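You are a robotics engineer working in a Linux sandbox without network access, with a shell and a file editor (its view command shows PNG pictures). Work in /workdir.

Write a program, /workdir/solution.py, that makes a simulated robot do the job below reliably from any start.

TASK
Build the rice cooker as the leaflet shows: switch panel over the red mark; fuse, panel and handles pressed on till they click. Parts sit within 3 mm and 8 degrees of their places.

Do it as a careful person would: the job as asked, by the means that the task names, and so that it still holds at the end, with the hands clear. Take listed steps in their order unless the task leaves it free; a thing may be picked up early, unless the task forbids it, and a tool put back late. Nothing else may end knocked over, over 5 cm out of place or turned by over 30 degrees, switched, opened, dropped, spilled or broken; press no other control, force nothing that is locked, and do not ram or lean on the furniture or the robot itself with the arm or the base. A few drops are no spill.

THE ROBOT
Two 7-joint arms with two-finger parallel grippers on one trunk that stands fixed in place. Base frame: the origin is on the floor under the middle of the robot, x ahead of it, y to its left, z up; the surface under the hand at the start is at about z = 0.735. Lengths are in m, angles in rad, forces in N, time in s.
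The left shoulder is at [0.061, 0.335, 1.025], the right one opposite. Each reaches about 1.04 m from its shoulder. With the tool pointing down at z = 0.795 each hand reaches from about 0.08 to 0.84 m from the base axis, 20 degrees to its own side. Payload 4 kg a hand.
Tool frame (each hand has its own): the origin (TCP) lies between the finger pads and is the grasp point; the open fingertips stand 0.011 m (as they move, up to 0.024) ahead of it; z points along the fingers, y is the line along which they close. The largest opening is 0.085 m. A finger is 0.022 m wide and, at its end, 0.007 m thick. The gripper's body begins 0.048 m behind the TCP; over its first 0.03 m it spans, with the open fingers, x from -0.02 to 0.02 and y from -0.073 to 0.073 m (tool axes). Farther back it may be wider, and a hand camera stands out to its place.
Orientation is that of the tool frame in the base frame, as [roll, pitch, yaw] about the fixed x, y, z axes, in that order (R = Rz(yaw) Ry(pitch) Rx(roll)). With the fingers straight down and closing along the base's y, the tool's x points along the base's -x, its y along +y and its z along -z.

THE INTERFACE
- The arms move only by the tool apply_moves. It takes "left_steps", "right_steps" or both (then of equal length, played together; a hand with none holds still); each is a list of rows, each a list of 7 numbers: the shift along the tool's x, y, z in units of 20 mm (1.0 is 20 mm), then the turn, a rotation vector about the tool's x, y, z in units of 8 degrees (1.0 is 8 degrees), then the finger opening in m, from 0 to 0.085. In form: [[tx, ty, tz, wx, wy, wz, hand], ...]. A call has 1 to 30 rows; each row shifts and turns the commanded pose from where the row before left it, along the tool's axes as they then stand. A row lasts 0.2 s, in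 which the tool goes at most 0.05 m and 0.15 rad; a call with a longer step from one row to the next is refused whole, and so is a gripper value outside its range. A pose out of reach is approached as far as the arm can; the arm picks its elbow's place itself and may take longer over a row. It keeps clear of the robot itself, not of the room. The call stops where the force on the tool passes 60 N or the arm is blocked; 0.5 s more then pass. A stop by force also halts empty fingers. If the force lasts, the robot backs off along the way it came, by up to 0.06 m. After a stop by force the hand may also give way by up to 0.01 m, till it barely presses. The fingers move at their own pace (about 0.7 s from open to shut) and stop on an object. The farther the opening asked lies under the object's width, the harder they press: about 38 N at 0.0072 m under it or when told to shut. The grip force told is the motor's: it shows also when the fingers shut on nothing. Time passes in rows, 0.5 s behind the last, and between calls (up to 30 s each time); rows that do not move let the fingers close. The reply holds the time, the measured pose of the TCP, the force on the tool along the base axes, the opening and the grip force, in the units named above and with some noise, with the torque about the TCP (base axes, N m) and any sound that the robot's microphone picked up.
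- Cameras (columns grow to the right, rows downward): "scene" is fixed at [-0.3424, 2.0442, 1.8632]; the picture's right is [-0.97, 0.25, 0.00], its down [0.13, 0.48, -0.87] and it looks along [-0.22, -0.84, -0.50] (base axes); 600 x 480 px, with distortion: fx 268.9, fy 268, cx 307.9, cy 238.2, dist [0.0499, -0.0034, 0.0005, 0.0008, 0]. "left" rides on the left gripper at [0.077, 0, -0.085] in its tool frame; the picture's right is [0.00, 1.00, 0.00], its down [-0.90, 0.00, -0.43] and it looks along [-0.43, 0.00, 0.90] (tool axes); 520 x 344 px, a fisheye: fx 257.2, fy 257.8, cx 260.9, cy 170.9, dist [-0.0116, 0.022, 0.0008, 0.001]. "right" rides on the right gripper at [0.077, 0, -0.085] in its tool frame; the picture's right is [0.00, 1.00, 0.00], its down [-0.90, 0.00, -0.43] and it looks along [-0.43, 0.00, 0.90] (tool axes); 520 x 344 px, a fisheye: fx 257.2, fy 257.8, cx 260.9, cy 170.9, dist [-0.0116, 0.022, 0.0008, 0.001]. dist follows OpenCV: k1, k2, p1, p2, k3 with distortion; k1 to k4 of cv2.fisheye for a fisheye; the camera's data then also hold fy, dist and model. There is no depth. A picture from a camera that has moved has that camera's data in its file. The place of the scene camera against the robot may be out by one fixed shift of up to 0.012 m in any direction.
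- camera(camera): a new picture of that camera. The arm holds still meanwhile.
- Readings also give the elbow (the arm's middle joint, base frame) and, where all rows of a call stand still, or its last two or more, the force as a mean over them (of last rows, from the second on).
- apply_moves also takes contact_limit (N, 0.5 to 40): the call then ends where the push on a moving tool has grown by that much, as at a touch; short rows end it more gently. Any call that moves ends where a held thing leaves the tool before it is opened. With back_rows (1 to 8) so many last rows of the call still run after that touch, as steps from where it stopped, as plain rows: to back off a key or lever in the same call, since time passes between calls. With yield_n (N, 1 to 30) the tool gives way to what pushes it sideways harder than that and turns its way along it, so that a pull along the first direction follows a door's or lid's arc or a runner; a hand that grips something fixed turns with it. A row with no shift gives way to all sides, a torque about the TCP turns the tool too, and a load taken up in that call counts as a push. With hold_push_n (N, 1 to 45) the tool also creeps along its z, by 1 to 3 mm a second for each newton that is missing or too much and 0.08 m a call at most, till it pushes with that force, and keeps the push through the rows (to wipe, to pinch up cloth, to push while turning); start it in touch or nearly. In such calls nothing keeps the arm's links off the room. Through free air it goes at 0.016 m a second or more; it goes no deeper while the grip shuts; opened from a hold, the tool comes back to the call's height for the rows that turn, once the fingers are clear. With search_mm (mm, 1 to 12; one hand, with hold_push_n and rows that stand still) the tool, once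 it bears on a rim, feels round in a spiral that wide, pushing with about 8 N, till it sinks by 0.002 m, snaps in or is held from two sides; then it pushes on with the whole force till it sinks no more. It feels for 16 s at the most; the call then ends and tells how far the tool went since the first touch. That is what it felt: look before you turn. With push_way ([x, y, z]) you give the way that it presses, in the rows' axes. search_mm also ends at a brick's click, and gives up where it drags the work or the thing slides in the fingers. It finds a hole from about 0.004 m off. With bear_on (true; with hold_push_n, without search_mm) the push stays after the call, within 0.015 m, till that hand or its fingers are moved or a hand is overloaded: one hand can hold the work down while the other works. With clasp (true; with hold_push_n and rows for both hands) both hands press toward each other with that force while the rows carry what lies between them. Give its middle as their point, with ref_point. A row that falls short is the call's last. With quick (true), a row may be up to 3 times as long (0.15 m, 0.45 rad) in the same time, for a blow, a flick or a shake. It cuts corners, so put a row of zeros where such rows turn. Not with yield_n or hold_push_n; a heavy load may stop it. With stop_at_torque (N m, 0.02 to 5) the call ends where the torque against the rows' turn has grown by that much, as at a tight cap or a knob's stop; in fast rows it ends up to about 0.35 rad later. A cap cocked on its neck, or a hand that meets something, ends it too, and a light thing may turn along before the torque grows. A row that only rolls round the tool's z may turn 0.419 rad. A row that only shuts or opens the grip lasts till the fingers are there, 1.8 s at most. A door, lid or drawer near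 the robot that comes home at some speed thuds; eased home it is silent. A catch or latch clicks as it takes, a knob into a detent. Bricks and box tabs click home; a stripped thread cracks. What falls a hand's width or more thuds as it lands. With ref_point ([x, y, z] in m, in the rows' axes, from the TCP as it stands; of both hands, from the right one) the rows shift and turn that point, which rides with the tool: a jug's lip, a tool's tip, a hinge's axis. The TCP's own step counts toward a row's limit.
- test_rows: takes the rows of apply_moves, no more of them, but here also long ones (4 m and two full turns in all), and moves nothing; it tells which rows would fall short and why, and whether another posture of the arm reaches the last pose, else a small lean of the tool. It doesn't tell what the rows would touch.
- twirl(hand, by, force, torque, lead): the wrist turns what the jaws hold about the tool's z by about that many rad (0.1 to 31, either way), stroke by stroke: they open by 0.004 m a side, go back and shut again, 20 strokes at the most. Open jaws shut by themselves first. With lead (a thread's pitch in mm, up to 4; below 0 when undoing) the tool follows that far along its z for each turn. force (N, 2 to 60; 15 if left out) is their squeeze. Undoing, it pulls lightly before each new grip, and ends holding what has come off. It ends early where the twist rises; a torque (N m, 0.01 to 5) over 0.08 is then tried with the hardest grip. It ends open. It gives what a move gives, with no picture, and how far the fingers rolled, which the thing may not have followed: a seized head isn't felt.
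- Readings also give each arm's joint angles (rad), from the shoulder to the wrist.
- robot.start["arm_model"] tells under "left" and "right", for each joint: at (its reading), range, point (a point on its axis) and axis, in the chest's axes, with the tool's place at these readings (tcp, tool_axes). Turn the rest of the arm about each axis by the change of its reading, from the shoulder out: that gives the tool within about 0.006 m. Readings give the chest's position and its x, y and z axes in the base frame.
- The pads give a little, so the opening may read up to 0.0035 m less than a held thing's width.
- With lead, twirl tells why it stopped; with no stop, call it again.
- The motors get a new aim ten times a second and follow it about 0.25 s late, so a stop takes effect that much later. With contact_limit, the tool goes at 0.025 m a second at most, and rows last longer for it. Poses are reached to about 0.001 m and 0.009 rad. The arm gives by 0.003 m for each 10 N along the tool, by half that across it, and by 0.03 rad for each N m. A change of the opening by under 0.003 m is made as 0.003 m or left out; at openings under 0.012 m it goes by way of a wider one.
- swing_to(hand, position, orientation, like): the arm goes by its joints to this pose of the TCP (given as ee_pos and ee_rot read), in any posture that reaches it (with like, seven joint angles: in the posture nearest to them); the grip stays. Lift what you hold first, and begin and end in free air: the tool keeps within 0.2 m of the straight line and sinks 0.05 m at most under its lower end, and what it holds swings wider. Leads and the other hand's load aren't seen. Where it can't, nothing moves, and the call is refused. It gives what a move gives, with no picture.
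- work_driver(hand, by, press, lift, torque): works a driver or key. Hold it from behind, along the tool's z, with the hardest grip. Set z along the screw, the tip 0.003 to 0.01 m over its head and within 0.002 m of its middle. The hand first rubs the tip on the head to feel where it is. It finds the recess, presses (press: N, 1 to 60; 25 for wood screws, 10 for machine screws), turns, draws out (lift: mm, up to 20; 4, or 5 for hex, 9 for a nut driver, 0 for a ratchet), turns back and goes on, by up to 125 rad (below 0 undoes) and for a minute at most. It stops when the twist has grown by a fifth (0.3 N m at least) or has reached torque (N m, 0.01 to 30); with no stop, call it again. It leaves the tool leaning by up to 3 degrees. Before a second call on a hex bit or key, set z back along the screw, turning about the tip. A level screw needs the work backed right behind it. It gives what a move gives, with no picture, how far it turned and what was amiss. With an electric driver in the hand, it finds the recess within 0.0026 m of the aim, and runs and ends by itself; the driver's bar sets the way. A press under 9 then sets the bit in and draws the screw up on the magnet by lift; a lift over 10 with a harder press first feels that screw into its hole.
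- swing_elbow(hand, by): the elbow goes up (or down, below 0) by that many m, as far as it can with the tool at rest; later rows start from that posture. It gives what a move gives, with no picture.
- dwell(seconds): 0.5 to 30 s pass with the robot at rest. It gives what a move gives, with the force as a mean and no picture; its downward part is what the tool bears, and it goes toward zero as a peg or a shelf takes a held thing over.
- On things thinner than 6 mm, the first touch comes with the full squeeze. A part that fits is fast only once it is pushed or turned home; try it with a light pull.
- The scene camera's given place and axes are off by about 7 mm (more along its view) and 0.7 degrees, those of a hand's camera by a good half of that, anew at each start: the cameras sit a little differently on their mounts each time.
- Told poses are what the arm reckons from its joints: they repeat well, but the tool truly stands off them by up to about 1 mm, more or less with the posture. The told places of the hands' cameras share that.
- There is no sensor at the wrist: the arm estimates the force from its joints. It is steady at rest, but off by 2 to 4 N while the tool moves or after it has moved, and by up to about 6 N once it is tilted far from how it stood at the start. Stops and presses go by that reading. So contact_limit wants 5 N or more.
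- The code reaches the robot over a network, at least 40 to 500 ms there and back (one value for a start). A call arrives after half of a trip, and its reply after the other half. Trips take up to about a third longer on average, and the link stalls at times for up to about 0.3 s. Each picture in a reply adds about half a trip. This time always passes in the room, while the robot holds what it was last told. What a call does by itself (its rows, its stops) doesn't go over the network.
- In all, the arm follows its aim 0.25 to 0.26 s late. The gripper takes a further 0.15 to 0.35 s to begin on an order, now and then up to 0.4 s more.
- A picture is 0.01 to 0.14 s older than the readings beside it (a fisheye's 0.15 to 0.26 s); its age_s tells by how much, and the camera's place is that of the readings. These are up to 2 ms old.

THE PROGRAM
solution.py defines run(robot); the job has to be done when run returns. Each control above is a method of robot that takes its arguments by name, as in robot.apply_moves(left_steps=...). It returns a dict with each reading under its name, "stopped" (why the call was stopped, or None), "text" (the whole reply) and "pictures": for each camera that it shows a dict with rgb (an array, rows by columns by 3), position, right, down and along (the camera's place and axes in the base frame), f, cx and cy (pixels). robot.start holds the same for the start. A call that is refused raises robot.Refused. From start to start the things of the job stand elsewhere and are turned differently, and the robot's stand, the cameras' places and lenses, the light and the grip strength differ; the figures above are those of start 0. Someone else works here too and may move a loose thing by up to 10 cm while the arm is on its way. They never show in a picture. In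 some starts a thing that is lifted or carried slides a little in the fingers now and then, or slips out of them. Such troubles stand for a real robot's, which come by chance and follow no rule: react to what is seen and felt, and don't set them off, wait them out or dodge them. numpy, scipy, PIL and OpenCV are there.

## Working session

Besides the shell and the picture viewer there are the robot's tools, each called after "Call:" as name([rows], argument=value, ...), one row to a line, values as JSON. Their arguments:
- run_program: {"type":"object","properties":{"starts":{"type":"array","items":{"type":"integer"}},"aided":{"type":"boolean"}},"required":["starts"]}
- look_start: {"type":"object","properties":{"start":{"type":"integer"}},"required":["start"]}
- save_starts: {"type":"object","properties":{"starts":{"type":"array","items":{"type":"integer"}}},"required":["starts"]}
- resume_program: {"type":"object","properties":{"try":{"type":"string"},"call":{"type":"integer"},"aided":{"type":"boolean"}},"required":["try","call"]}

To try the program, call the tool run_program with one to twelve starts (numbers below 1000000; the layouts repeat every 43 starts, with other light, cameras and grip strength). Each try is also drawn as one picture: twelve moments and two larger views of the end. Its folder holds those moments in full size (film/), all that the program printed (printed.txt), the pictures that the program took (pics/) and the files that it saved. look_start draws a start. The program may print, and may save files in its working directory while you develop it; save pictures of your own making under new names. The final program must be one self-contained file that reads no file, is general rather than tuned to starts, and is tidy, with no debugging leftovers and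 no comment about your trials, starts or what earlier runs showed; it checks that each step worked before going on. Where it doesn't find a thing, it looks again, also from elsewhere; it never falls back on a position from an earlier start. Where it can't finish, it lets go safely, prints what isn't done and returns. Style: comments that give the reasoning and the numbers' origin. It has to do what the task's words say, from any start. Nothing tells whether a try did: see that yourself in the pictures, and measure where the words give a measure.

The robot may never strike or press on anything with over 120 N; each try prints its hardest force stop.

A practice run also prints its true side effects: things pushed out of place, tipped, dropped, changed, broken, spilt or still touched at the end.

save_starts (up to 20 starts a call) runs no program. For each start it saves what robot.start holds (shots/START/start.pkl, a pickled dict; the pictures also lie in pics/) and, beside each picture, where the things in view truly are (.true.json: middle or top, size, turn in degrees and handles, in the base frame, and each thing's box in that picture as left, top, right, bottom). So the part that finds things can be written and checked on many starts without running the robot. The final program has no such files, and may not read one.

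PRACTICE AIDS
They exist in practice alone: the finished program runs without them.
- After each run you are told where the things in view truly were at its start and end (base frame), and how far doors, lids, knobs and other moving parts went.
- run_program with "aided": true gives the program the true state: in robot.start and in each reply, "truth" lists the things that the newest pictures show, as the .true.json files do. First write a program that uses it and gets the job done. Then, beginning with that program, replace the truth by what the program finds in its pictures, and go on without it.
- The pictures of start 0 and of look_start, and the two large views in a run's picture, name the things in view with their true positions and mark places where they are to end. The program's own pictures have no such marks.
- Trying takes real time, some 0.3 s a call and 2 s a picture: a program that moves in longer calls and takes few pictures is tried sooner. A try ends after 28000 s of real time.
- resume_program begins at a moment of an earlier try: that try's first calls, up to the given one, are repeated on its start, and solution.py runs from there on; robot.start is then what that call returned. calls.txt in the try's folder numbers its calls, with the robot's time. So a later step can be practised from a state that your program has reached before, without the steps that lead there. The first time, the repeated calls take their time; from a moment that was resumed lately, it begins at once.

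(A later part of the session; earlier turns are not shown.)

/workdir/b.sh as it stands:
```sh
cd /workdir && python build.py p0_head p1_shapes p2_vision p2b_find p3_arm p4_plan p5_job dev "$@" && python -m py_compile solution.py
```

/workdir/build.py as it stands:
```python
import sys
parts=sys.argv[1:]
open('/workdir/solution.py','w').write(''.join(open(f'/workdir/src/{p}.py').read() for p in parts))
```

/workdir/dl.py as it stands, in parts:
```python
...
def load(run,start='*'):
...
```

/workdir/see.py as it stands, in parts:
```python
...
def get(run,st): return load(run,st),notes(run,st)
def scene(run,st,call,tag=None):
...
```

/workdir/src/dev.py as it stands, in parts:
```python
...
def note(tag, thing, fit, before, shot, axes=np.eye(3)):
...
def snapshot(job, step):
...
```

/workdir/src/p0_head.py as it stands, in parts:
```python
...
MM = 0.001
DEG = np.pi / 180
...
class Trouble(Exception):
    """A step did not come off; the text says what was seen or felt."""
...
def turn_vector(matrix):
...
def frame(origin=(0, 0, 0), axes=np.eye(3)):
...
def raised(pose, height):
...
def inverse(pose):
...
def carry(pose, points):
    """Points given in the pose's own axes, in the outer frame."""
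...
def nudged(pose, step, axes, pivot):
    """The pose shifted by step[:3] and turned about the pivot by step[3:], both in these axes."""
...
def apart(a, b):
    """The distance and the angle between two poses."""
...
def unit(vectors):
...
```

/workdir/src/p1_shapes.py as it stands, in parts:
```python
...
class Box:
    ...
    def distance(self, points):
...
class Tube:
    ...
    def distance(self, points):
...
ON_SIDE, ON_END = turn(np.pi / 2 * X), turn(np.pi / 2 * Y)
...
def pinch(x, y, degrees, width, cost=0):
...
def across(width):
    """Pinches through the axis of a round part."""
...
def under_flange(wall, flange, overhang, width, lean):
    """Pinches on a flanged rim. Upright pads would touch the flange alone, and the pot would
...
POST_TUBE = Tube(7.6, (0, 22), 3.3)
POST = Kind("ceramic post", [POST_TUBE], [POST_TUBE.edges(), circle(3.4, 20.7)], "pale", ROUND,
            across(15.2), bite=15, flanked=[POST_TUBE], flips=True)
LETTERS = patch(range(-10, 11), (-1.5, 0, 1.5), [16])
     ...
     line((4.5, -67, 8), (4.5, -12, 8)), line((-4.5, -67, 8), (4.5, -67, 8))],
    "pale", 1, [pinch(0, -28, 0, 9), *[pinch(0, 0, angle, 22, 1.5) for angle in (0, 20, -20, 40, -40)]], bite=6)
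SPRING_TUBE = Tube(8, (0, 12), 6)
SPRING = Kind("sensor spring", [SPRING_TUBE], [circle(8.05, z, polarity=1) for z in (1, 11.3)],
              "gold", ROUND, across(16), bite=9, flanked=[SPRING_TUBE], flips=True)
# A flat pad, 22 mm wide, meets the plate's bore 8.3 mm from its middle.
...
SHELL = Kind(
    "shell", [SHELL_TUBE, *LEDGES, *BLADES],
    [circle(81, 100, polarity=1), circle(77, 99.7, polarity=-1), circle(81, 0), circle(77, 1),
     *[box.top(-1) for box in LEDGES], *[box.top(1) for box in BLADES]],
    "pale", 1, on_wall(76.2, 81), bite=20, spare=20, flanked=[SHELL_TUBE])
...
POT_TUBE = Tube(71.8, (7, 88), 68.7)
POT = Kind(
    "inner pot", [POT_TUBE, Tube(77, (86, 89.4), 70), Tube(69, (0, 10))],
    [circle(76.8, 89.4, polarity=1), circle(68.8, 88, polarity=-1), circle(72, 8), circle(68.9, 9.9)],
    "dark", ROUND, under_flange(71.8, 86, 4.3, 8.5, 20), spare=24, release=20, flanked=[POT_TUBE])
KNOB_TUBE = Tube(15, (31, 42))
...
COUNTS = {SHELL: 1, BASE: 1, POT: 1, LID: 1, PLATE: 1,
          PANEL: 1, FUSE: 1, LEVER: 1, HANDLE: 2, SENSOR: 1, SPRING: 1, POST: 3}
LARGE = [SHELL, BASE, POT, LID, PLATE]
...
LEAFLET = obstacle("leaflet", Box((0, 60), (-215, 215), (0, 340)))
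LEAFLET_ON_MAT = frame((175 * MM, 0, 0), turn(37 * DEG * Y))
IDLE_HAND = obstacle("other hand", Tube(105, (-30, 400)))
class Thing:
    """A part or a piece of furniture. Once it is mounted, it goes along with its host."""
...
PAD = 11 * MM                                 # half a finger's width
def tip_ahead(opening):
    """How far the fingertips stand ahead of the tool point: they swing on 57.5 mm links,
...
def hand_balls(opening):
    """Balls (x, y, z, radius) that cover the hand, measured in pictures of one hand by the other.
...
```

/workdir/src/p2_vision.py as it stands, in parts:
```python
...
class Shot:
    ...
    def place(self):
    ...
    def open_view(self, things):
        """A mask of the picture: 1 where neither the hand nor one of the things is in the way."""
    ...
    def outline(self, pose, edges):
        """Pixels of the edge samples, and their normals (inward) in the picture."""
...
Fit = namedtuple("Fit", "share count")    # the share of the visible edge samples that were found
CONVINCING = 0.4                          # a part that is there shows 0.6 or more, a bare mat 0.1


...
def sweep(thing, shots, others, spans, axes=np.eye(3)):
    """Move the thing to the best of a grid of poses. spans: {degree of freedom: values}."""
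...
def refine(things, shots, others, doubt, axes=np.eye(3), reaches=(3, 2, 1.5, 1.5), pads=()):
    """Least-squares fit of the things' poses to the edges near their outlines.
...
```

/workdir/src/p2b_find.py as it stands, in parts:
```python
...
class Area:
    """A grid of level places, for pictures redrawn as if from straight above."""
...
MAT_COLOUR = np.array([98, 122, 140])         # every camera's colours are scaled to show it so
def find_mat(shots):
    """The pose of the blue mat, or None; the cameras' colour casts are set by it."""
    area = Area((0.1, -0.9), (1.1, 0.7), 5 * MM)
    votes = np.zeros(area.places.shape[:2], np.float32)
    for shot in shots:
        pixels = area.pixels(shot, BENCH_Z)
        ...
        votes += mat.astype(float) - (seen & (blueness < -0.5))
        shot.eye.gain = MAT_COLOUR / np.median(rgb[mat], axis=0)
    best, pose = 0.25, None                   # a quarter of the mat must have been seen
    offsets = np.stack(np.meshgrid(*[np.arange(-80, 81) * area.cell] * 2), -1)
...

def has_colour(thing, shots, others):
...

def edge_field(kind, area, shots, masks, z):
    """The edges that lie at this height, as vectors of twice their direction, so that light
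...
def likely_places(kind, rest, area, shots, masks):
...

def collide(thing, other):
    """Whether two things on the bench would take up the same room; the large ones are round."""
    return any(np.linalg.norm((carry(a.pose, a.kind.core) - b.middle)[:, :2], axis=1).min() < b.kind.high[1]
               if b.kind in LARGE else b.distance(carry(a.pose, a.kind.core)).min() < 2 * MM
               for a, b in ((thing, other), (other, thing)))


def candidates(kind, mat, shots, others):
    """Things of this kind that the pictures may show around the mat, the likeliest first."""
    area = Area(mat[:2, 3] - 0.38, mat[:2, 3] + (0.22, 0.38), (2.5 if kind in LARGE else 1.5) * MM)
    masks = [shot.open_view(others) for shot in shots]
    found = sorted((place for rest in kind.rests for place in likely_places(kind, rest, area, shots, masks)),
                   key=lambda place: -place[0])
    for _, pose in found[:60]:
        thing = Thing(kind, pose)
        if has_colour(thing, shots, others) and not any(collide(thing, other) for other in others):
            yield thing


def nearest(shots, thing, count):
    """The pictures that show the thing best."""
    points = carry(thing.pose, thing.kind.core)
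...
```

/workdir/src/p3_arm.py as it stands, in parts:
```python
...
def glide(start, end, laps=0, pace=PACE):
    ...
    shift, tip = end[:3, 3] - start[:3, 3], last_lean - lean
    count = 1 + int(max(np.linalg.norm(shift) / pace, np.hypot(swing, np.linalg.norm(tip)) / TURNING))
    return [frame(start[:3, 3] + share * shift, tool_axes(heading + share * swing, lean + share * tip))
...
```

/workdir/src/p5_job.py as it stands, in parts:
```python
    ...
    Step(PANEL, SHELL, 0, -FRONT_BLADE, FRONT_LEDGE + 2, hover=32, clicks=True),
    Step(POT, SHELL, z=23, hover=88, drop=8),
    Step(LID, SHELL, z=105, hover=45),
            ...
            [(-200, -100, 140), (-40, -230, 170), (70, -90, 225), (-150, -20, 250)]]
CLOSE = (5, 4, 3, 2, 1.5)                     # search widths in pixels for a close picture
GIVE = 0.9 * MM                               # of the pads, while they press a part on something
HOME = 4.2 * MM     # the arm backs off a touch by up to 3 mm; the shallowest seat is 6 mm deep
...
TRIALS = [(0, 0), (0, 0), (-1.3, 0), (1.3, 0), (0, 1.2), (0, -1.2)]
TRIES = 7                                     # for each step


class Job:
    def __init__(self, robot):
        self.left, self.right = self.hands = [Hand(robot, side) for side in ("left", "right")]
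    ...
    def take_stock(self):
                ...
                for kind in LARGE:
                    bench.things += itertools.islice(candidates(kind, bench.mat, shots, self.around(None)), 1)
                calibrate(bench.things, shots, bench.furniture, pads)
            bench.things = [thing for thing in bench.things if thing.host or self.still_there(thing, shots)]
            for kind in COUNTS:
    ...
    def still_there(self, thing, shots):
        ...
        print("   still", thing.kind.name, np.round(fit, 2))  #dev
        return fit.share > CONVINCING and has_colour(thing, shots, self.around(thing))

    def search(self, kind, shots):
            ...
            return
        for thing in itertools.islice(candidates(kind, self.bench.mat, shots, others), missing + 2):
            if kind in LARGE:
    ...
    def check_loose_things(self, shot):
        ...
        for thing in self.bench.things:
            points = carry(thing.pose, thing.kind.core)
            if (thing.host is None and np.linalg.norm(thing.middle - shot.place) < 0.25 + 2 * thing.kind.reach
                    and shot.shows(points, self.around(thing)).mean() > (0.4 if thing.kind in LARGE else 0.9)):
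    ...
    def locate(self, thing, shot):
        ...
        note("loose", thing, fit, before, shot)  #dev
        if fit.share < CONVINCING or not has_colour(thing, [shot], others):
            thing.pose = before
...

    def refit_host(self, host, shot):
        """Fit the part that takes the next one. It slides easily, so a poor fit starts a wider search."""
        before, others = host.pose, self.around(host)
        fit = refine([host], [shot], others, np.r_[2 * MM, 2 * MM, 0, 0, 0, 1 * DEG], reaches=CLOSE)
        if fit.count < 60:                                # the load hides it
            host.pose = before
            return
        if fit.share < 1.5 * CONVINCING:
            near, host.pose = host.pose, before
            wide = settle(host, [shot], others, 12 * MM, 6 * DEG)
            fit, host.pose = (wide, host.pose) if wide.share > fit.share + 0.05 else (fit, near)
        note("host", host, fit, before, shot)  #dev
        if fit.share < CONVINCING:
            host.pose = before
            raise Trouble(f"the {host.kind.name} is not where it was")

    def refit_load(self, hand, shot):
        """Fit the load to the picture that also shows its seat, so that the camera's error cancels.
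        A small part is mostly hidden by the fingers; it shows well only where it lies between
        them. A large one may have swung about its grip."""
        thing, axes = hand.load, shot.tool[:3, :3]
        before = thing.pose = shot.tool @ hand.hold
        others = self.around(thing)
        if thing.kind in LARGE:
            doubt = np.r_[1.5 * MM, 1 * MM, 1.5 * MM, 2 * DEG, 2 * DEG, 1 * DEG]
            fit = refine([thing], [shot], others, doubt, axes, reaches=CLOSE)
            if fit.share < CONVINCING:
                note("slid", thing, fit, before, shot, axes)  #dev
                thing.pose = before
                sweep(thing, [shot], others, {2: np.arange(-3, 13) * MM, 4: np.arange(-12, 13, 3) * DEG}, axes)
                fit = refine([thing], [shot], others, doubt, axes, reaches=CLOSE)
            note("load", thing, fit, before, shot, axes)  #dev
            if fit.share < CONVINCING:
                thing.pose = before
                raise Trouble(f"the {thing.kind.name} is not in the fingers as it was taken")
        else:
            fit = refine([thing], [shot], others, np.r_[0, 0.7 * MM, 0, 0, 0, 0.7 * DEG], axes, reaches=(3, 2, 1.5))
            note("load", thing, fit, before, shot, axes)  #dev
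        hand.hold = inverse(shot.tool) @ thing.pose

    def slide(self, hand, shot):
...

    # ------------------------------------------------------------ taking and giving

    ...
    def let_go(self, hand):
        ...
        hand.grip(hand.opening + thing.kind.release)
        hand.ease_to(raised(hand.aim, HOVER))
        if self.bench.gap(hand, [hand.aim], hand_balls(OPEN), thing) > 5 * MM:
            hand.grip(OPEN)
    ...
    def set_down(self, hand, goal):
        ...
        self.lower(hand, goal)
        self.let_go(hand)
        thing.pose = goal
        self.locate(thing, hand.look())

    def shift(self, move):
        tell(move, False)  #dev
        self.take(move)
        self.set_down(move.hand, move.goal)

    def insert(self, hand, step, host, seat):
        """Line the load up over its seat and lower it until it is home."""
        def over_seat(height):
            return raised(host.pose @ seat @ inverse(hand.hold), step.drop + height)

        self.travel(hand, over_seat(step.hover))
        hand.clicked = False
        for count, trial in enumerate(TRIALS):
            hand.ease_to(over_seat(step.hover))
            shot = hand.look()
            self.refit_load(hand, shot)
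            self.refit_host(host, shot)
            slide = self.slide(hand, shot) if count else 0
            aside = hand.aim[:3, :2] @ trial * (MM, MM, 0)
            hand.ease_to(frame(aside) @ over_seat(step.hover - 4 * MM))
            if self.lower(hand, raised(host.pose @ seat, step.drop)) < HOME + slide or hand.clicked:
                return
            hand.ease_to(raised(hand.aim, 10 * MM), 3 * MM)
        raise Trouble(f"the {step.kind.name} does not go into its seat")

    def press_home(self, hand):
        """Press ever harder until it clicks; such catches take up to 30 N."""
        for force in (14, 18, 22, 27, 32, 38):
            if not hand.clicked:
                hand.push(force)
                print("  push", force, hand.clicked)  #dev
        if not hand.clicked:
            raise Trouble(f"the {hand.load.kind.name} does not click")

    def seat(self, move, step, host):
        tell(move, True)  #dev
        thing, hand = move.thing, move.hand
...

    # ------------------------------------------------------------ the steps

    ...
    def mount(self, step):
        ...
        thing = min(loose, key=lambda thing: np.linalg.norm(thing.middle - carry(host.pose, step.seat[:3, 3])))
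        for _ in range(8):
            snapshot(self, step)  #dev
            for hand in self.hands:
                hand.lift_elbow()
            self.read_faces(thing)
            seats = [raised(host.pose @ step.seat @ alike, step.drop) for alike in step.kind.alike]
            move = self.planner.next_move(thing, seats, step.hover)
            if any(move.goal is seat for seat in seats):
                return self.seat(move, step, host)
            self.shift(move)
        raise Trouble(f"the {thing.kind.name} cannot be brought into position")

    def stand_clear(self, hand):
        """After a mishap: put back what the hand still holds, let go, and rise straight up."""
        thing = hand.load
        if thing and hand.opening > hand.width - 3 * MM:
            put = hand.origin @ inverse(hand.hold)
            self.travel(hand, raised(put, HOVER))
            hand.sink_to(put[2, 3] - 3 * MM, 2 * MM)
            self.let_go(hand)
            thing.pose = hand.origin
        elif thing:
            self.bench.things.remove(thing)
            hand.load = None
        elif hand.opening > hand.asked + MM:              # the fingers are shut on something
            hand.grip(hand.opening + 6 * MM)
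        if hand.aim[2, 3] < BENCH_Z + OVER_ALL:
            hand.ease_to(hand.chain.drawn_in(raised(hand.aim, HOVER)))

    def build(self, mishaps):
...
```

```bash
cd /workdir; cat > t25.py <<'E'
from see import *
import sys
for d in sorted(glob.glob('runs/0*_start*')):
    run,st=int(d[5:8]),int(d.split('start')[1])
    if run<int(sys.argv[1]): continue
    try: txt=open(d+'/dev.txt').read()
    except Exception: continue
    if 'left the tool' not in txt: continue
    L=pickle.load(open(d+'/log.pkl','rb'))
    for i,(n,k,r) in enumerate(L):
        if 'left the tool' in str(r.get('stopped')):
            side='left' if 'left_steps' in k else 'right'
            print(run,st,i)
            for j in range(i-5,i+1):
                n,k,r=L[j]
                if side+'_ee_pos' in r: print('   ',j,n,len(k.get(side+'_steps',[])),round(r['time_s'],1),np.round(np.array(r[side+'_ee_pos'])/MM),r[side+'_opening'],r[side+'_grip_force'],r.get('heard',''))
E
python t25.py 11
```

```text
17 3 205
    200 apply_moves 11 339.8 [ 361. -115.  762.] 0.0212 0.0 
    201 apply_moves 2 341.5 [ 361. -115.  762.] 0.01 29.9 
    202 apply_moves 8 343.7 [ 361. -115.  782.] 0.01 29.9 
    204 apply_moves 1 344.7 [ 361. -115.  812.] 0.01 29.7 
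    205 apply_moves 5 346.5 [574. -78. 811.] 0.0 22.7 
18 10 486
    481 apply_moves 4 782.8 [ 641. -322.  863.] 0.0323 0.1 
    482 apply_moves 10 785.4 [ 642. -322.  834.] 0.0323 0.1 
    483 apply_moves 2 787.0 [ 642. -321.  834.] 0.0083 26.7 
    484 apply_moves 8 789.2 [ 642. -322.  854.] 0.0079 26.6 
    486 apply_moves 5 791.1 [ 642. -322.  994.] 0.0 19.5 
18 11 187
    182 apply_moves 2 359.8 [731.  -9. 808.] 0.0343 0.1 
    184 apply_moves 4 362.3 [729. -10. 793.] 0.0343 0.1 
    185 apply_moves 11 365.4 [729. -10. 763.] 0.0343 0.0 
    186 apply_moves 2 367.1 [731. -10. 769.] 0.0136 5.3 
    187 apply_moves 8 368.5 [728. -10. 786.] 0.0147 0.0 
18 11 272
    267 apply_moves 2 522.3 [494. 153. 811.] 0.0605 0.2 
    269 apply_moves 4 524.7 [495. 152. 796.] 0.0605 0.0 
    270 apply_moves 10 527.6 [494. 152. 766.] 0.0605 0.0 
    271 apply_moves 2 529.8 [494. 152. 766.] 0.0517 38.9 
    272 apply_moves 8 532.2 [494. 151. 786.] 0.0416 0.0 
```

```bash
cd /workdir; cp -r src src_018b; python - <<'E'
import re
def sub(path,a,b,n=1):
    s=open(path).read(); assert s.count(a)>=1,(path,a); assert n!=1 or s.count(a)==1,(path,a,s.count(a)); open(path,'w').write(s.replace(a,b))
p1='src/p1_shapes.py';p2='src/p2_vision.py';p2b='src/p2b_find.py';p3='src/p3_arm.py';p5='src/p5_job.py'
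sub(p1,'''    "pale", 1, [pinch(0, -28, 0, 9), *[pinch(0, 0, angle, 22, 1.5) for angle in (0, 20, -20, 40, -40)]], bite=6)''',
'''    "pale", 1, [pinch(0, -28, 0, 9), pinch(0, -42, 0, 9, 1), pinch(0, -55, 0, 9, 2),
                *[pinch(0, 0, angle, 22, 2.5) for angle in (0, 15, -15)]], bite=6)''')
sub(p1,'''under_flange(71.8, 86, 4.3, 8.5, 20), spare=24, release=20''','''under_flange(71.8, 86, 4.3, 8.4, 25), spare=24, release=15''')
sub(p1,'''across(15.2), bite=15, flanked=[POST_TUBE], flips=True)''','''across(15.2), bite=15, flanked=[POST_TUBE], flips=True, rests=[ON_SIDE])''')
sub(p1,'''bite=9, flanked=[SPRING_TUBE], flips=True)''','''bite=9, flanked=[SPRING_TUBE], flips=True, rests=[ON_SIDE])''')
sub(p1,'frame((175 * MM, 0, 0)','frame((178 * MM, 0, 0)')
sub(p3,'np.hypot(swing, np.linalg.norm(tip)) / TURNING','(abs(swing) + np.linalg.norm(tip)) / TURNING')

sub(p2,'''CONVINCING = 0.4                          # a part that is there shows 0.6 or more, a bare mat 0.1
''','''CONVINCING, CERTAIN = 0.4, 0.6            # a bare mat shows 0.1, a part in full light 0.8
CLOSE = (5, 4, 3, 2, 1.5)                 # search widths in pixels for a close picture
''')
s=open(p2).read().rstrip()+'''


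def refit(thing, shot, others, doubt, spans, axes=np.eye(3)):
    """Fit a thing to a close picture: from its pose, and in case it has slid, from the best of
    a grid of poses (see sweep). That second fit counts only if it is clearly the better one."""
    start = thing.pose
    near, near_pose = refine([thing], [shot], others, doubt, axes, CLOSE), thing.pose
    thing.pose = start
    sweep(thing, [shot], others, spans, axes)
    wide = refine([thing], [shot], others, doubt, axes, CLOSE)
    if wide.share > near.share + 0.04:
        return wide
    thing.pose = near_pose
    return near
'''
open(p2,'w').write(s)

sub(p2b,'''    votes = np.zeros(area.places.shape[:2], np.float32)
''','''    votes, colours = np.zeros(area.places.shape[:2], np.float32), {shot.eye: [] for shot in shots}
''')
sub(p2b,'''        shot.eye.gain = MAT_COLOUR / np.median(rgb[mat], axis=0)
''','''        colours[shot.eye].append(rgb[mat])
    for eye, seen in colours.items():
        eye.gain = MAT_COLOUR / np.median(np.vstack(seen), axis=0)
''')
sub(p2b,'''def edge_field(''','''def borne_out(thing, fit, shots, others):
    """A fair fit needs the right colour as well. A good one does not: glare can bleach a part."""
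    return fit.share > CERTAIN or fit.share > CONVINCING and has_colour(thing, shots, others)


def edge_field(''')
s=open(p2b).read()
a=s.index('def collide(');b=s.index('def nearest(')
s=s[:a]+'''def collide(thing, other):
    """Whether two parts would take up the same room. Large ones do not stand in one another."""
    if thing.kind in LARGE and other.kind in LARGE:
        return np.linalg.norm((thing.middle - other.middle)[:2]) < 0.1
    return other.kind in COUNTS and any(b.distance(carry(a.pose, a.kind.core)).min() < -MM
                                        for a, b in ((thing, other), (other, thing)))


def candidates(kind, count, mat, shots, others):
    """The likeliest things of this kind that the pictures show around the mat, so many for
    each way that it can rest."""
    area = Area(mat[:2, 3] - 0.38, mat[:2, 3] + (0.22, 0.38), (2.5 if kind in LARGE else 1.5) * MM)
    masks = [shot.open_view(others) for shot in shots]
    for rest in kind.rests:
        places = sorted(likely_places(kind, rest, area, shots, masks), key=lambda place: -place[0])
        things = (Thing(kind, pose) for _, pose in places[:60])
        yield from itertools.islice((thing for thing in things if has_colour(thing, shots, others)
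                                     and not any(collide(thing, other) for other in others)), count)


'''+s[b:]
open(p2b,'w').write(s)

sub(p5,'''CLOSE = (5, 4, 3, 2, 1.5)                     # search widths in pixels for a close picture
''','')
sub(p5,'''Step(POT, SHELL, z=23, hover=88, drop=8)''','''Step(POT, SHELL, z=23, hover=90, drop=6)''')
sub(p5,'''                    bench.things += itertools.islice(candidates(kind, bench.mat, shots, self.around(None)), 1)
                calibrate(bench.things, shots, bench.furniture, pads)
''','''                    bench.things += candidates(kind, 1, bench.mat, shots, self.around(None))
                calibrate(bench.things, shots, bench.furniture, pads)
                bench.furnish(find_mat(shots))
''')
sub(p5,'''        return fit.share > CONVINCING and has_colour(thing, shots, self.around(thing))''','''        return borne_out(thing, fit, shots, self.around(thing))''')
sub(p5,'''itertools.islice(candidates(kind, self.bench.mat, shots, others), missing + 2):''','''candidates(kind, missing + 1, self.bench.mat, shots, others):''')
sub(p5,'''        if fit.share < CONVINCING or not has_colour(thing, [shot], others):''','''        if not borne_out(thing, fit, [shot], others):''')
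s=open(p5).read()
a=s.index('    def refit_host(');b=s.index('    # ------------------------------------------------------------ taking and giving')
s=s[:a]+'''    def refit_host(self, host, shot):
        """Fit the part that takes the next one; it slides easily on the mat."""
        before, shifts = host.pose, np.arange(-12, 12.1, 1.2) * MM
        fit = refit(host, shot, self.around(host), np.r_[2 * MM, 2 * MM, 0, 0, 0, 1 * DEG],
                    {0: shifts, 1: shifts, 5: np.arange(-6, 7, 1.5) * DEG})
        note("host", host, fit, before, shot)  #dev
        if fit.count < 60:                                # the load hides it
            host.pose = before
        elif fit.share < CONVINCING:
            host.pose = before
            raise Trouble(f"the {host.kind.name} is not where it was")

    def refit_load(self, hand, shot):
        """A large load may have swung or slid in its grip. A small one is mostly hidden by the
        fingers, but they centre it."""
        thing, axes = hand.load, shot.tool[:3, :3]
        before = thing.pose = shot.tool @ hand.hold
        if thing.kind not in LARGE:
            note("load", thing, refine([thing], [shot], self.around(thing), np.r_[0, 0.7 * MM, 0, 0, 0, 0.7 * DEG], axes, reaches=(3, 2, 1.5)), before, shot, axes)  #dev
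            thing.pose = before  #dev
            return
        spans = {2: np.arange(-2, 11) * MM, 4: np.arange(-9, 10, 3) * DEG,
                 5: [0] if thing.kind.round else np.arange(-10, 11, 2) * DEG}
        doubt = np.r_[1.5 * MM, 1 * MM, 1.5 * MM, 2 * DEG, 2 * DEG, 1 * DEG]
        fit = refit(thing, shot, self.around(thing), doubt, spans, axes)
        note("load", thing, fit, before, shot, axes)  #dev
        if fit.share < CONVINCING:
            thing.pose = before
            raise Trouble(f"the {thing.kind.name} is not in the fingers as it was taken")
        hand.hold = inverse(shot.tool) @ thing.pose

    def slide(self, hand, shot):
        """How far the load seems to have slid down between the pads."""
        thing, held = hand.load, shot.tool @ hand.hold
        with supposing(thing, held):
            sweep(thing, [shot], self.around(thing), {2: np.arange(0, -10, -1) * MM})
            print("  slide", round((held[2, 3] - thing.pose[2, 3]) / MM))  #dev
            return held[2, 3] - thing.pose[2, 3]

    def sits(self, thing, host, seat, shot):
        """Whether the picture shows the thing in its seat. Seen at a slant, a part that has stayed
        too high seems shifted as well. The spring's coils never give a clean outline."""
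        self.refit_host(host, shot)
        thing.pose = host.pose @ seat
        doubt = np.r_[2 * MM, 2 * MM, 0, 0, 0, 0 if thing.kind.round else 3 * DEG]
        shifts = np.arange(-6, 6.1, 1.2) * MM
        fit = refit(thing, shot, self.around(thing), doubt, {0: shifts, 1: shifts})
        note("seat", thing, fit, host.pose @ seat, shot)  #dev
        off, twist = apart(thing.pose, host.pose @ seat)
        return (fit.share > (CONVINCING if thing.kind is SPRING else CERTAIN)
                and off < (CENTRED if thing.kind is POT else SEATED) and twist < 6 * DEG)

'''+s[b:]
open(p5,'w').write(s)
sub(p5,'''TRIES = 7 ''','''# The task allows 3 mm. The pot has no guide, and the lid goes with it, so it is held to less.
SEATED, CENTRED = 2.6 * MM, 1.8 * MM
TRIES = 7 ''')
sub(p5,'''        hand.ease_to(raised(hand.aim, HOVER))
        if self.bench.gap(hand, [hand.aim], hand_balls(OPEN), thing)''','''        closing = hand.aim[:3, 1]                         # the fingers rise along their pads
        hand.ease_to(frame(HOVER * unit(Z - closing * closing[2])) @ hand.aim)
        if self.bench.gap(hand, [hand.aim], hand_balls(OPEN), thing)''')
s=open(p5).read()
a=s.index('    def insert(');b=s.index('    def press_home(')
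s=s[:a]+'''    def insert(self, hand, step, host, seat):
        """Line the load up over its seat and lower it until it is home."""
        def goal():
            pose = raised(host.pose @ seat, step.drop)
            if step.kind is not POT:
                return pose
            # Let go level, the pot would swing about the fingers and land up to 4 mm toward them.
            # So its far side is first stood on the plate's rim, 133 mm from the fingers.
            out = unit((pose @ inverse(hand.hold) - pose)[:3, 3] * (1, 1, 0))
            tilt = np.cross(out, Z) * step.drop / (133 * MM)
            return nudged(pose, np.r_[0, 0, 0, tilt], np.eye(3), pose[:3, 3] + 73 * MM * out)

        def over_seat(height):
            return raised(goal() @ inverse(hand.hold), height)

        self.travel(hand, over_seat(step.hover))
        hand.clicked = False
        for count, trial in enumerate(TRIALS):
            hand.ease_to(over_seat(step.hover))
            shot = hand.look()
            self.refit_load(hand, shot)
            self.refit_host(host, shot)
            slide = self.slide(hand, shot) if count else 0
            aside = hand.aim[:3, :2] @ trial * (MM, MM, 0)
            hand.ease_to(frame(aside) @ over_seat(step.hover - 4 * MM))
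            if self.lower(hand, goal()) < HOME + slide or hand.clicked:
                return
            hand.ease_to(raised(hand.aim, 10 * MM), 3 * MM)
        raise Trouble(f"the {step.kind.name} does not go into its seat")

'''+s[b:]
a=s.index('        self.let_go(hand)\n        thing.pose = host.pose @ seat\n');b=s.index('    # ------------------------------------------------------------ the steps')
s=s[:a]+'''        self.let_go(hand)
        thing.pose = host.pose @ seat
        return step.clicks or self.sits(thing, host, seat, hand.look())

    def centre_pot(self, pot, seat):
        """In the shell the pot cannot be gripped: the shut fingers push it by its inner wall,
        32 mm under the rim, so that it slides and does not tip."""
        way = unit((seat - pot.pose)[:3, 3] * (1, 1, 0))
        reach = POT_TUBE.bore - PAD - 0.5 * MM            # the fingers' corners touch first
        end = seat[:3, 3] + reach * way + (POT.high[2] - 32 * MM + tip_ahead(0)) * Z
        for hand, heading in itertools.product(self.hands[::-1], np.arctan2(*way[1::-1]) + (np.pi, 0) * np.ones(2)):
            start = frame(end - 10 * MM * way, tool_axes(heading))
            if self.planner.visit(hand, hand.aim, hand.angles, start, HOVER, 0) is not None:
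                self.approach(hand, raised(start, HOVER), 0)
                hand.sink_to(start[2, 3], 3 * MM)
                if not hand.stopped:
                    hand.ease_to(frame(10 * MM * way) @ start, 1.5 * MM)
                    hand.ease_to(start)
                hand.ease_to(raised(start, HOVER))
                return
        raise Trouble("the inner pot is off centre and out of reach")

'''+s[b:]
a=s.index('        for _ in range(8):\n            snapshot');b=s.index('    def stand_clear(')
s=s[:a]+'''        for _ in range(8):
            snapshot(self, step)  #dev
            if self.advance(thing, step, host):
                thing.host, thing.step = host, step
                thing.pose = host.pose @ nearest_seat(thing, step, host)
                return
        raise Trouble(f"the {thing.kind.name} cannot be brought into position")

    def advance(self, thing, step, host):
        """Do the next thing that brings a part to its seat. Returns whether it is there."""
        for hand in self.hands:
            hand.lift_elbow()
        seat = nearest_seat(thing, step, host)
        if apart(thing.pose, host.pose @ seat)[0] < 8 * MM and not step.clicks:
            shot = self.look_at(thing, Z)                 # a second opinion, from elsewhere
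            if shot and self.sits(thing, host, seat, shot):
                return True
            if step.kind is POT:
                self.centre_pot(thing, host.pose @ seat)
                return False
        self.read_faces(thing)
        seats = [raised(host.pose @ step.seat @ alike, step.drop) for alike in step.kind.alike]
        move = self.planner.next_move(thing, seats, step.hover)
        if any(move.goal is seat for seat in seats):
            return self.seat(move, step, host)
        self.shift(move)
        return False

'''+s[b:]
s=s.replace('''class Job:
''','''def nearest_seat(thing, step, host):
    """Of the poses in which the thing sits right, the one nearest to its own; in the host's frame."""
    return min((step.seat @ alike for alike in step.kind.alike),
               key=lambda seat: apart(host.pose @ seat, thing.pose)[1])


class Job:
''')
open(p5,'w').write(s)
E
sh b.sh; cat > t26.py <<'E'
from see import *
# the plate that twisted in the grip
s,th,others,n=scene(18,1,217,'load');th.pose=n[4];axes=s.tool[:3,:3]
spans={2:np.arange(-2,11)*MM,4:np.arange(-9,10,3)*DEG,5:np.arange(-10,11,2)*DEG};doubt=np.r_[1.5*MM,1*MM,1.5*MM,2*DEG,2*DEG,1*DEG]
t=time.time();print(refine([th],[s],others,doubt,axes,CLOSE),turn_vector(th.pose[:3,:3]@n[4][:3,:3].T)/DEG);th.pose=n[4]
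sweep(th,[s],others,spans,axes);print(refine([th],[s],others,doubt,axes,CLOSE),turn_vector(th.pose[:3,:3]@n[4][:3,:3].T)/DEG,time.time()-t)
E
python t26.py
```

```text
Fit(share=np.float64(0.7768595041322314), count=121) [-0.9492  0.5821 -0.2015]
Fit(share=np.float64(0.9098360655737705), count=122) [-1.0156 -0.1974 -6.2279] 0.2518734931945801
```

```bash
cd /workdir; python - <<'E'
def sub(path,a,b,n=1):
    s=open(path).read(); assert s.count(a)>=1,(path,a); assert n!=1 or s.count(a)==1,(path,a,s.count(a)); open(path,'w').write(s.replace(a,b))
p5='src/p5_job.py'
sub(p5,'''        points = carry(thing.pose, thing.kind.core)
        views = [''','''        points = carry(thing.pose, thing.kind.skin)
        points = points[points @ normal > (points @ normal).max() - 2 * MM]
        views = [''')
sub(p5,'''        reach = POT_TUBE.bore - PAD - 0.5 * MM            # the fingers' corners touch first
''','''        reach = POT_TUBE.bore - PAD - 0.9 * MM            # the fingers' corners touch first
''')
sub(p5,'''        for hand, heading in itertools.product(self.hands[::-1], np.arctan2(*way[1::-1]) + (np.pi, 0) * np.ones(2)):
            start = frame(end - 10 * MM * way, tool_axes(heading))
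''','''        for hand, about in itertools.product((self.right, self.left), (np.pi, 0)):
            start = frame(end - 10 * MM * way, tool_axes(np.arctan2(way[1], way[0]) + about))
''')
sub(p5,'''                self.approach(hand, raised(start, HOVER), 0)
''','''                self.locate(pot, self.approach(hand, raised(start, HOVER), 0))
''')
E
sh b.sh
```

```text
(no output)
```

Call:
run_program(starts=[2,7,9,11,12,13,14,15], aided=true)

```text
start 2: the program ran to its end; ended at 987 s after 548 calls; force stops 0; side effects: none; picture: runs/019_start2/film.png
truly, at the start (base frame, m): rice cooker base middle [0.635, -0.089, 0.748], turned -86.0 degrees; ceramic post middle [0.405, 0.075, 0.746], turned 158.0 degrees; ceramic post middle [0.752, -0.171, 0.746], turned 128.0 degrees; switch arm middle [0.49, -0.24, 0.739], turned -2.0 degrees; sensor spring middle [0.683, -0.223, 0.741], turned 172.0 degrees; heating plate middle [0.471, 0.179, 0.745], turned -178.0 degrees; pot sensor middle [0.373, -0.185, 0.743], turned -18.0 degrees; rice cooker shell middle [0.675, 0.123, 0.785], turned -88.0 degrees; inner pot middle [0.715, -0.384, 0.78], turned -90.0 degrees; rice cooker lid middle [0.465, -0.403, 0.756], turned 152.0 degrees; thermal fuse middle [0.447, 0.047, 0.741], turned -175.0 degrees; switch panel middle [0.547, -0.223, 0.743], turned -95.0 degrees; side handle middle [0.751, -0.247, 0.744], turned -133.0 degrees; side handle middle [0.44, -0.154, 0.744], turned 139.0 degrees; steel thumb nut middle [0.535, 0.313, 0.741], turned -90.0 degrees; steel thumb nut middle [0.48, 0.313, 0.741], turned -90.0 degrees
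truly, at the end (base frame, m): rice cooker base middle [0.636, -0.089, 0.748], turned -87.0 degrees; heating plate middle [0.637, -0.089, 0.764], turned 153.0 degrees; pot sensor middle [0.637, -0.09, 0.771], turned -15.0 degrees; rice cooker shell middle [0.628, -0.09, 0.801], turned -86.0 degrees; rice cooker lid middle [0.64, -0.089, 0.877], turned 156.0 degrees; switch panel middle [0.546, -0.096, 0.787], turned -86.0 degrees; side handle middle [0.644, -0.184, 0.83], turned -86.0 degrees; side handle middle [0.631, 0.005, 0.83], turned 94.0 degrees; motor end bell middle [0.525, 0.393, 0.754], turned 0.0 degrees; motor stator middle [0.525, 0.478, 0.753], turned 0.0 degrees; front fan guard middle [0.7, 0.371, 0.754], turned 0.0 degrees; motor rotor middle [0.755, 0.508, 0.8], turned -90.0 degrees; guard cap middle [0.755, 0.581, 0.742], turned -90.0 degrees
end 548 986 left 0

start 7: the program ran to its end; ended at 954 s after 528 calls; force stops 0; side effects: none; picture: runs/019_start7/film.png
truly, at the start (base frame, m): rice cooker base middle [0.614, -0.105, 0.748], turned -90.0 degrees; ceramic post middle [0.4, 0.104, 0.746], turned -19.0 degrees; ceramic post middle [0.545, 0.109, 0.746], turned 28.0 degrees; ceramic post middle [0.72, 0.018, 0.746], turned -148.0 degrees; switch arm middle [0.485, -0.127, 0.739], turned -6.0 degrees; sensor spring middle [0.663, -0.218, 0.741], turned 94.0 degrees; heating plate middle [0.503, 0.208, 0.745], turned 171.0 degrees; pot sensor middle [0.518, -0.227, 0.743], turned -114.0 degrees; rice cooker shell middle [0.69, 0.159, 0.785], turned -90.0 degrees; inner pot middle [0.692, -0.365, 0.78], turned -102.0 degrees; rice cooker lid middle [0.343, -0.298, 0.756], turned -139.0 degrees; thermal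 fuse middle [0.76, -0.129, 0.741], turned -133.0 degrees; switch panel middle [0.768, -0.234, 0.743], turned -92.0 degrees; side handle middle [0.484, 0.048, 0.744], turned 127.0 degrees; side handle middle [0.416, -0.092, 0.744], turned 1.0 degrees; steel thumb nut middle [0.48, 0.313, 0.741], turned -90.0 degrees
truly, at the end (base frame, m): rice cooker base middle [0.614, -0.104, 0.748], turned -89.0 degrees; rice cooker shell middle [0.607, -0.105, 0.801], turned -89.0 degrees; inner pot middle [0.618, -0.106, 0.818], turned -100.0 degrees; rice cooker lid middle [0.618, -0.106, 0.877], turned -95.0 degrees; switch panel middle [0.525, -0.106, 0.787], turned -89.0 degrees; side handle middle [0.615, -0.011, 0.83], turned 91.0 degrees; side handle middle [0.617, -0.199, 0.83], turned -89.0 degrees; motor end bell middle [0.525, 0.393, 0.754], turned 0.0 degrees; motor stator middle [0.525, 0.478, 0.753], turned 0.0 degrees; steel thumb nut middle [0.48, 0.313, 0.741], turned -90.0 degrees; steel thumb nut middle [0.535, 0.313, 0.741], turned -90.0 degrees; front fan guard middle [0.7, 0.371, 0.754], turned 0.0 degrees; motor rotor middle [0.755, 0.508, 0.8], turned -90.0 degrees; guard cap middle [0.755, 0.581, 0.742], turned -90.0 degrees
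end 528 954 left 0

start 9: the program ran to its end; ended at 2461 s after 1435 calls; force stops 0; side effects: none; picture: runs/019_start9/film.png
truly, at the start (base frame, m): rice cooker base middle [0.614, -0.105, 0.748], turned -90.0 degrees; ceramic post middle [0.644, -0.235, 0.746], turned -75.0 degrees; ceramic post middle [0.364, 0.024, 0.746], turned 166.0 degrees; ceramic post middle [0.424, -0.09, 0.746], turned 111.0 degrees; switch arm middle [0.439, -0.153, 0.739], turned -116.0 degrees; sensor spring middle [0.714, -0.273, 0.741], turned -92.0 degrees; heating plate middle [0.442, 0.154, 0.745], turned 160.0 degrees; pot sensor middle [0.499, -0.051, 0.743], turned 8.0 degrees; rice cooker shell middle [0.694, 0.149, 0.785], turned -90.0 degrees; inner pot middle [0.674, -0.395, 0.78], turned 176.0 degrees; rice cooker lid middle [0.362, -0.341, 0.756], turned 0.0 degrees; thermal fuse middle [0.446, -0.015, 0.741], turned 141.0 degrees; switch panel middle [0.739, -0.155, 0.743], turned -68.0 degrees; side handle middle [0.372, -0.063, 0.744], turned 48.0 degrees; side handle middle [0.548, -0.227, 0.744], turned 130.0 degrees; steel thumb nut middle [0.535, 0.313, 0.741], turned -90.0 degrees
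truly, at the end (base frame, m): rice cooker base middle [0.617, -0.099, 0.748], turned -90.0 degrees; rice cooker shell middle [0.61, -0.1, 0.801], turned -89.0 degrees; inner pot middle [0.62, -0.1, 0.818], turned 178.0 degrees; rice cooker lid middle [0.362, -0.341, 0.756], turned 0.0 degrees; switch panel middle [0.527, -0.102, 0.787], turned -89.0 degrees; side handle middle [0.616, -0.005, 0.83], turned 92.0 degrees; side handle middle [0.621, -0.194, 0.83], turned -89.0 degrees; motor end bell middle [0.525, 0.393, 0.754], turned 0.0 degrees; motor stator middle [0.525, 0.478, 0.753], turned 0.0 degrees; steel thumb nut middle [0.48, 0.313, 0.741], turned -90.0 degrees; steel thumb nut middle [0.535, 0.313, 0.741], turned -90.0 degrees; front fan guard middle [0.7, 0.371, 0.754], turned 0.0 degrees; motor rotor middle [0.755, 0.508, 0.8], turned -90.0 degrees; guard cap middle [0.755, 0.581, 0.742], turned -90.0 degrees
end 1435 2461 left 2

start 11: the program ran to its end; ended at 1309 s after 654 calls; force stops 0; side effects: none; picture: runs/019_start11/film.png
truly, at the start (base frame, m): rice cooker base middle [0.604, -0.101, 0.748], turned -96.0 degrees; ceramic post middle [0.459, -0.013, 0.746], turned -115.0 degrees; ceramic post middle [0.359, -0.005, 0.746], turned 171.0 degrees; ceramic post middle [0.341, 0.048, 0.746], turned 10.0 degrees; switch arm middle [0.745, -0.028, 0.739], turned 33.0 degrees; sensor spring middle [0.436, 0.05, 0.741], turned 142.0 degrees; heating plate middle [0.527, 0.15, 0.745], turned -92.0 degrees; pot sensor middle [0.743, -0.223, 0.743], turned -6.0 degrees; rice cooker shell middle [0.701, 0.13, 0.785], turned -90.0 degrees; inner pot middle [0.681, -0.348, 0.78], turned -81.0 degrees; rice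 cooker lid middle [0.366, -0.244, 0.756], turned -75.0 degrees; thermal fuse middle [0.735, -0.103, 0.741], turned 80.0 degrees; switch panel middle [0.739, -0.171, 0.743], turned 28.0 degrees; side handle middle [0.447, -0.086, 0.744], turned -55.0 degrees; side handle middle [0.556, 0.046, 0.744], turned 35.0 degrees; steel thumb nut middle [0.48, 0.313, 0.741], turned -90.0 degrees
truly, at the end (base frame, m): rice cooker base middle [0.605, -0.1, 0.748], turned -96.0 degrees; switch arm middle [0.577, -0.098, 0.747], turned -95.0 degrees; heating plate middle [0.605, -0.1, 0.764], turned -95.0 degrees; pot sensor middle [0.605, -0.099, 0.771], turned -15.0 degrees; rice cooker shell middle [0.596, -0.099, 0.801], turned -96.0 degrees; inner pot middle [0.606, -0.099, 0.818], turned -72.0 degrees; rice cooker lid middle [0.607, -0.1, 0.877], turned -67.0 degrees; switch panel middle [0.515, -0.091, 0.787], turned -96.0 degrees; side handle middle [0.597, -0.194, 0.83], turned -96.0 degrees; side handle middle [0.615, -0.006, 0.83], turned 85.0 degrees; motor end bell middle [0.525, 0.393, 0.754], turned 0.0 degrees; motor stator middle [0.525, 0.478, 0.753], turned 0.0 degrees; steel thumb nut middle [0.48, 0.313, 0.741], turned -90.0 degrees; steel thumb nut middle [0.535, 0.313, 0.741], turned -90.0 degrees; front fan guard middle [0.7, 0.371, 0.754], turned 0.0 degrees; motor rotor middle [0.755, 0.508, 0.8], turned -90.0 degrees
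end 654 1309 left 0

start 12: the program ran to its end; ended at 2495 s after 1337 calls; force stops 0; side effects: none; picture: runs/019_start12/film.png
truly, at the start (base frame, m): rice cooker base middle [0.592, -0.158, 0.748], turned -180.0 degrees; ceramic post middle [0.445, -0.195, 0.746], turned -64.0 degrees; ceramic post middle [0.608, 0.024, 0.746], turned 43.0 degrees; switch arm middle [0.609, -0.286, 0.739], turned -101.0 degrees; sensor spring middle [0.707, -0.076, 0.741], turned -131.0 degrees; heating plate middle [0.504, 0.144, 0.745], turned -57.0 degrees; rice cooker shell middle [0.741, 0.089, 0.785], turned -93.0 degrees; inner pot middle [0.765, -0.41, 0.78], turned -90.0 degrees; rice cooker lid middle [0.586, -0.444, 0.756], turned 96.0 degrees; thermal fuse middle [0.711, -0.259, 0.741], turned 17.0 degrees; switch panel middle [0.509, -0.29, 0.743], turned 104.0 degrees; side handle middle [0.55, 0.004, 0.744], turned 166.0 degrees; side handle middle [0.457, -0.097, 0.744], turned 97.0 degrees; steel thumb nut middle [0.53, 0.263, 0.741], turned -90.0 degrees; steel thumb nut middle [0.585, 0.263, 0.741], turned -90.0 degrees; motor end bell middle [0.575, 0.343, 0.754], turned 0.0 degrees
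truly, at the end (base frame, m): rice cooker base middle [0.592, -0.158, 0.748], turned -180.0 degrees; rice cooker shell middle [0.594, -0.15, 0.801], turned -180.0 degrees; inner pot middle [0.595, -0.159, 0.818], turned -90.0 degrees; rice cooker lid middle [0.586, -0.444, 0.756], turned 96.0 degrees; switch panel middle [0.593, -0.067, 0.787], turned -179.0 degrees; side handle middle [0.688, -0.158, 0.83], turned -180.0 degrees; side handle middle [0.499, -0.16, 0.83], turned -179.0 degrees; motor end bell middle [0.575, 0.343, 0.754], turned 0.0 degrees; motor stator middle [0.575, 0.428, 0.753], turned 0.0 degrees; steel thumb nut middle [0.53, 0.263, 0.741], turned -90.0 degrees; steel thumb nut middle [0.585, 0.263, 0.741], turned -90.0 degrees; front fan guard middle [0.75, 0.321, 0.754], turned 0.0 degrees; motor rotor middle [0.805, 0.458, 0.8], turned -90.0 degrees; guard cap middle [0.805, 0.531, 0.742], turned -90.0 degrees
end 1337 2495 left 2

start 13: the program ran to its end; ended at 647 s after 330 calls; force stops 0; side effects: none; picture: runs/019_start13/film.png
truly, at the start (base frame, m): rice cooker base middle [0.652, -0.105, 0.748], turned -90.0 degrees; ceramic post middle [0.384, 0.031, 0.746], turned 150.0 degrees; ceramic post middle [0.538, -0.181, 0.746], turned -27.0 degrees; ceramic post middle [0.606, 0.006, 0.746], turned 176.0 degrees; switch arm middle [0.617, -0.332, 0.739], turned 41.0 degrees; sensor spring middle [0.766, -0.157, 0.741], turned 143.0 degrees; heating plate middle [0.568, 0.156, 0.745], turned -81.0 degrees; pot sensor middle [0.694, -0.235, 0.743], turned -88.0 degrees; rice cooker shell middle [0.742, 0.124, 0.785], turned -90.0 degrees; inner pot middle [0.761, -0.358, 0.78], turned -88.0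 degrees; rice cooker lid middle [0.438, -0.372, 0.756], turned -155.0 degrees; switch panel middle [0.802, -0.058, 0.743], turned 152.0 degrees; side handle middle [0.536, -0.015, 0.744], turned 169.0 degrees; side handle middle [0.444, 0.01, 0.744], turned -60.0 degrees; steel thumb nut middle [0.53, 0.313, 0.741], turned -90.0 degrees; steel thumb nut middle [0.585, 0.313, 0.741], turned -90.0 degrees
truly, at the end (base frame, m): rice cooker base middle [0.652, -0.105, 0.748], turned -90.0 degrees; ceramic post middle [0.631, -0.141, 0.754], turned 150.0 degrees; ceramic post middle [0.631, -0.069, 0.754], turned -26.0 degrees; ceramic post middle [0.694, -0.105, 0.754], turned 176.0 degrees; switch arm middle [0.617, -0.332, 0.739], turned 41.0 degrees; sensor spring middle [0.766, -0.157, 0.741], turned 143.0 degrees; heating plate middle [0.568, 0.156, 0.745], turned -81.0 degrees; pot sensor middle [0.694, -0.235, 0.743], turned -88.0 degrees; rice cooker shell middle [0.742, 0.124, 0.785], turned -90.0 degrees; inner pot middle [0.761, -0.358, 0.78], turned -88.0 degrees; rice cooker lid middle [0.438, -0.372, 0.756], turned -155.0 degrees; thermal fuse middle [0.41, 0.114, 0.748], turned -92.0 degrees; switch panel middle [0.451, -0.124, 0.743], turned -177.0 degrees; side handle middle [0.536, -0.015, 0.744], turned 169.0 degrees; side handle middle [0.444, 0.01, 0.744], turned -60.0 degrees; motor end bell middle [0.575, 0.393, 0.754], turned 0.0 degrees
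end 330 647 left 11

start 14: the program ran to its end; ended at 1516 s after 873 calls; force stops 0; side effects: none; picture: runs/019_start14/film.png
truly, at the start (base frame, m): rice cooker base middle [0.614, -0.205, 0.748], turned -90.0 degrees; ceramic post middle [0.498, -0.085, 0.746], turned 113.0 degrees; ceramic post middle [0.554, -0.322, 0.746], turned 152.0 degrees; ceramic post middle [0.501, -0.038, 0.746], turned -69.0 degrees; switch arm middle [0.482, -0.226, 0.739], turned 0.0 degrees; sensor spring middle [0.502, -0.141, 0.741], turned -49.0 degrees; heating plate middle [0.444, 0.093, 0.745], turned -3.0 degrees; pot sensor middle [0.658, -0.334, 0.743], turned 120.0 degrees; rice cooker shell middle [0.673, 0.048, 0.785], turned -93.0 degrees; inner pot middle [0.715, -0.46, 0.78], turned -90.0 degrees; rice cooker lid middle [0.535, -0.441, 0.756], turned -86.0 degrees; thermal fuse middle [0.757, -0.209, 0.741], turned -174.0 degrees; switch panel middle [0.409, -0.266, 0.743], turned -20.0 degrees; side handle middle [0.39, -0.179, 0.744], turned -18.0 degrees; side handle middle [0.383, -0.396, 0.744], turned 21.0 degrees; steel thumb nut middle [0.535, 0.213, 0.741], turned -90.0 degrees
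truly, at the end (base frame, m): rice cooker base middle [0.614, -0.205, 0.748], turned -90.0 degrees; heating plate middle [0.615, -0.205, 0.764], turned 31.0 degrees; pot sensor middle [0.615, -0.204, 0.771], turned 121.0 degrees; rice cooker shell middle [0.605, -0.206, 0.801], turned -90.0 degrees; inner pot middle [0.715, -0.46, 0.78], turned -90.0 degrees; rice cooker lid middle [0.535, -0.441, 0.756], turned -86.0 degrees; switch panel middle [0.409, -0.266, 0.743], turned -20.0 degrees; side handle middle [0.397, -0.177, 0.744], turned -16.0 degrees; side handle middle [0.614, -0.3, 0.83], turned 90.0 degrees; motor end bell middle [0.525, 0.293, 0.754], turned 0.0 degrees; motor stator middle [0.525, 0.378, 0.753], turned 0.0 degrees; front fan guard middle [0.7, 0.271, 0.754], turned 0.0 degrees; motor rotor middle [0.755, 0.408, 0.8], turned -90.0 degrees; guard cap middle [0.755, 0.481, 0.742], turned -90.0 degrees
end 873 1516 left 4

start 15: the program ran to its end; ended at 1048 s after 582 calls; force stops 0; side effects: none; picture: runs/019_start15/film.png
truly, at the start (base frame, m): rice cooker base middle [0.621, -0.103, 0.748], turned -89.0 degrees; ceramic post middle [0.448, 0.011, 0.746], turned 86.0 degrees; ceramic post middle [0.543, 0.22, 0.746], turned -87.0 degrees; ceramic post middle [0.559, 0.182, 0.746], turned -36.0 degrees; switch arm middle [0.483, -0.255, 0.739], turned -4.0 degrees; sensor spring middle [0.757, -0.133, 0.741], turned -12.0 degrees; heating plate middle [0.443, 0.198, 0.745], turned -164.0 degrees; pot sensor middle [0.743, -0.233, 0.743], turned 13.0 degrees; rice cooker shell middle [0.701, 0.13, 0.785], turned -90.0 degrees; inner pot middle [0.693, -0.385, 0.78], turned -90.0 degrees; rice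 cooker lid middle [0.339, -0.332, 0.756], turned 101.0 degrees; thermal fuse middle [0.494, 0.013, 0.741], turned -24.0 degrees; switch panel middle [0.383, -0.135, 0.743], turned -33.0 degrees; side handle middle [0.599, -0.246, 0.744], turned 79.0 degrees; side handle middle [0.499, 0.063, 0.744], turned 121.0 degrees; steel thumb nut middle [0.535, 0.313, 0.741], turned -90.0 degrees
truly, at the end (base frame, m): rice cooker base middle [0.621, -0.103, 0.748], turned -89.0 degrees; rice cooker shell middle [0.613, -0.101, 0.801], turned -89.0 degrees; inner pot middle [0.624, -0.103, 0.818], turned -90.0 degrees; rice cooker lid middle [0.625, -0.104, 0.877], turned 73.0 degrees; switch panel middle [0.531, -0.102, 0.787], turned -89.0 degrees; side handle middle [0.623, -0.196, 0.83], turned 90.0 degrees; side handle middle [0.621, -0.007, 0.83], turned 91.0 degrees; motor end bell middle [0.525, 0.393, 0.754], turned 0.0 degrees; motor stator middle [0.525, 0.478, 0.753], turned 0.0 degrees; steel thumb nut middle [0.48, 0.313, 0.741], turned -90.0 degrees; steel thumb nut middle [0.535, 0.313, 0.741], turned -90.0 degrees; front fan guard middle [0.7, 0.371, 0.754], turned 0.0 degrees; motor rotor middle [0.755, 0.508, 0.8], turned -90.0 degrees; guard cap middle [0.755, 0.581, 0.742], turned -90.0 degrees
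end 582 1047 left 0
```

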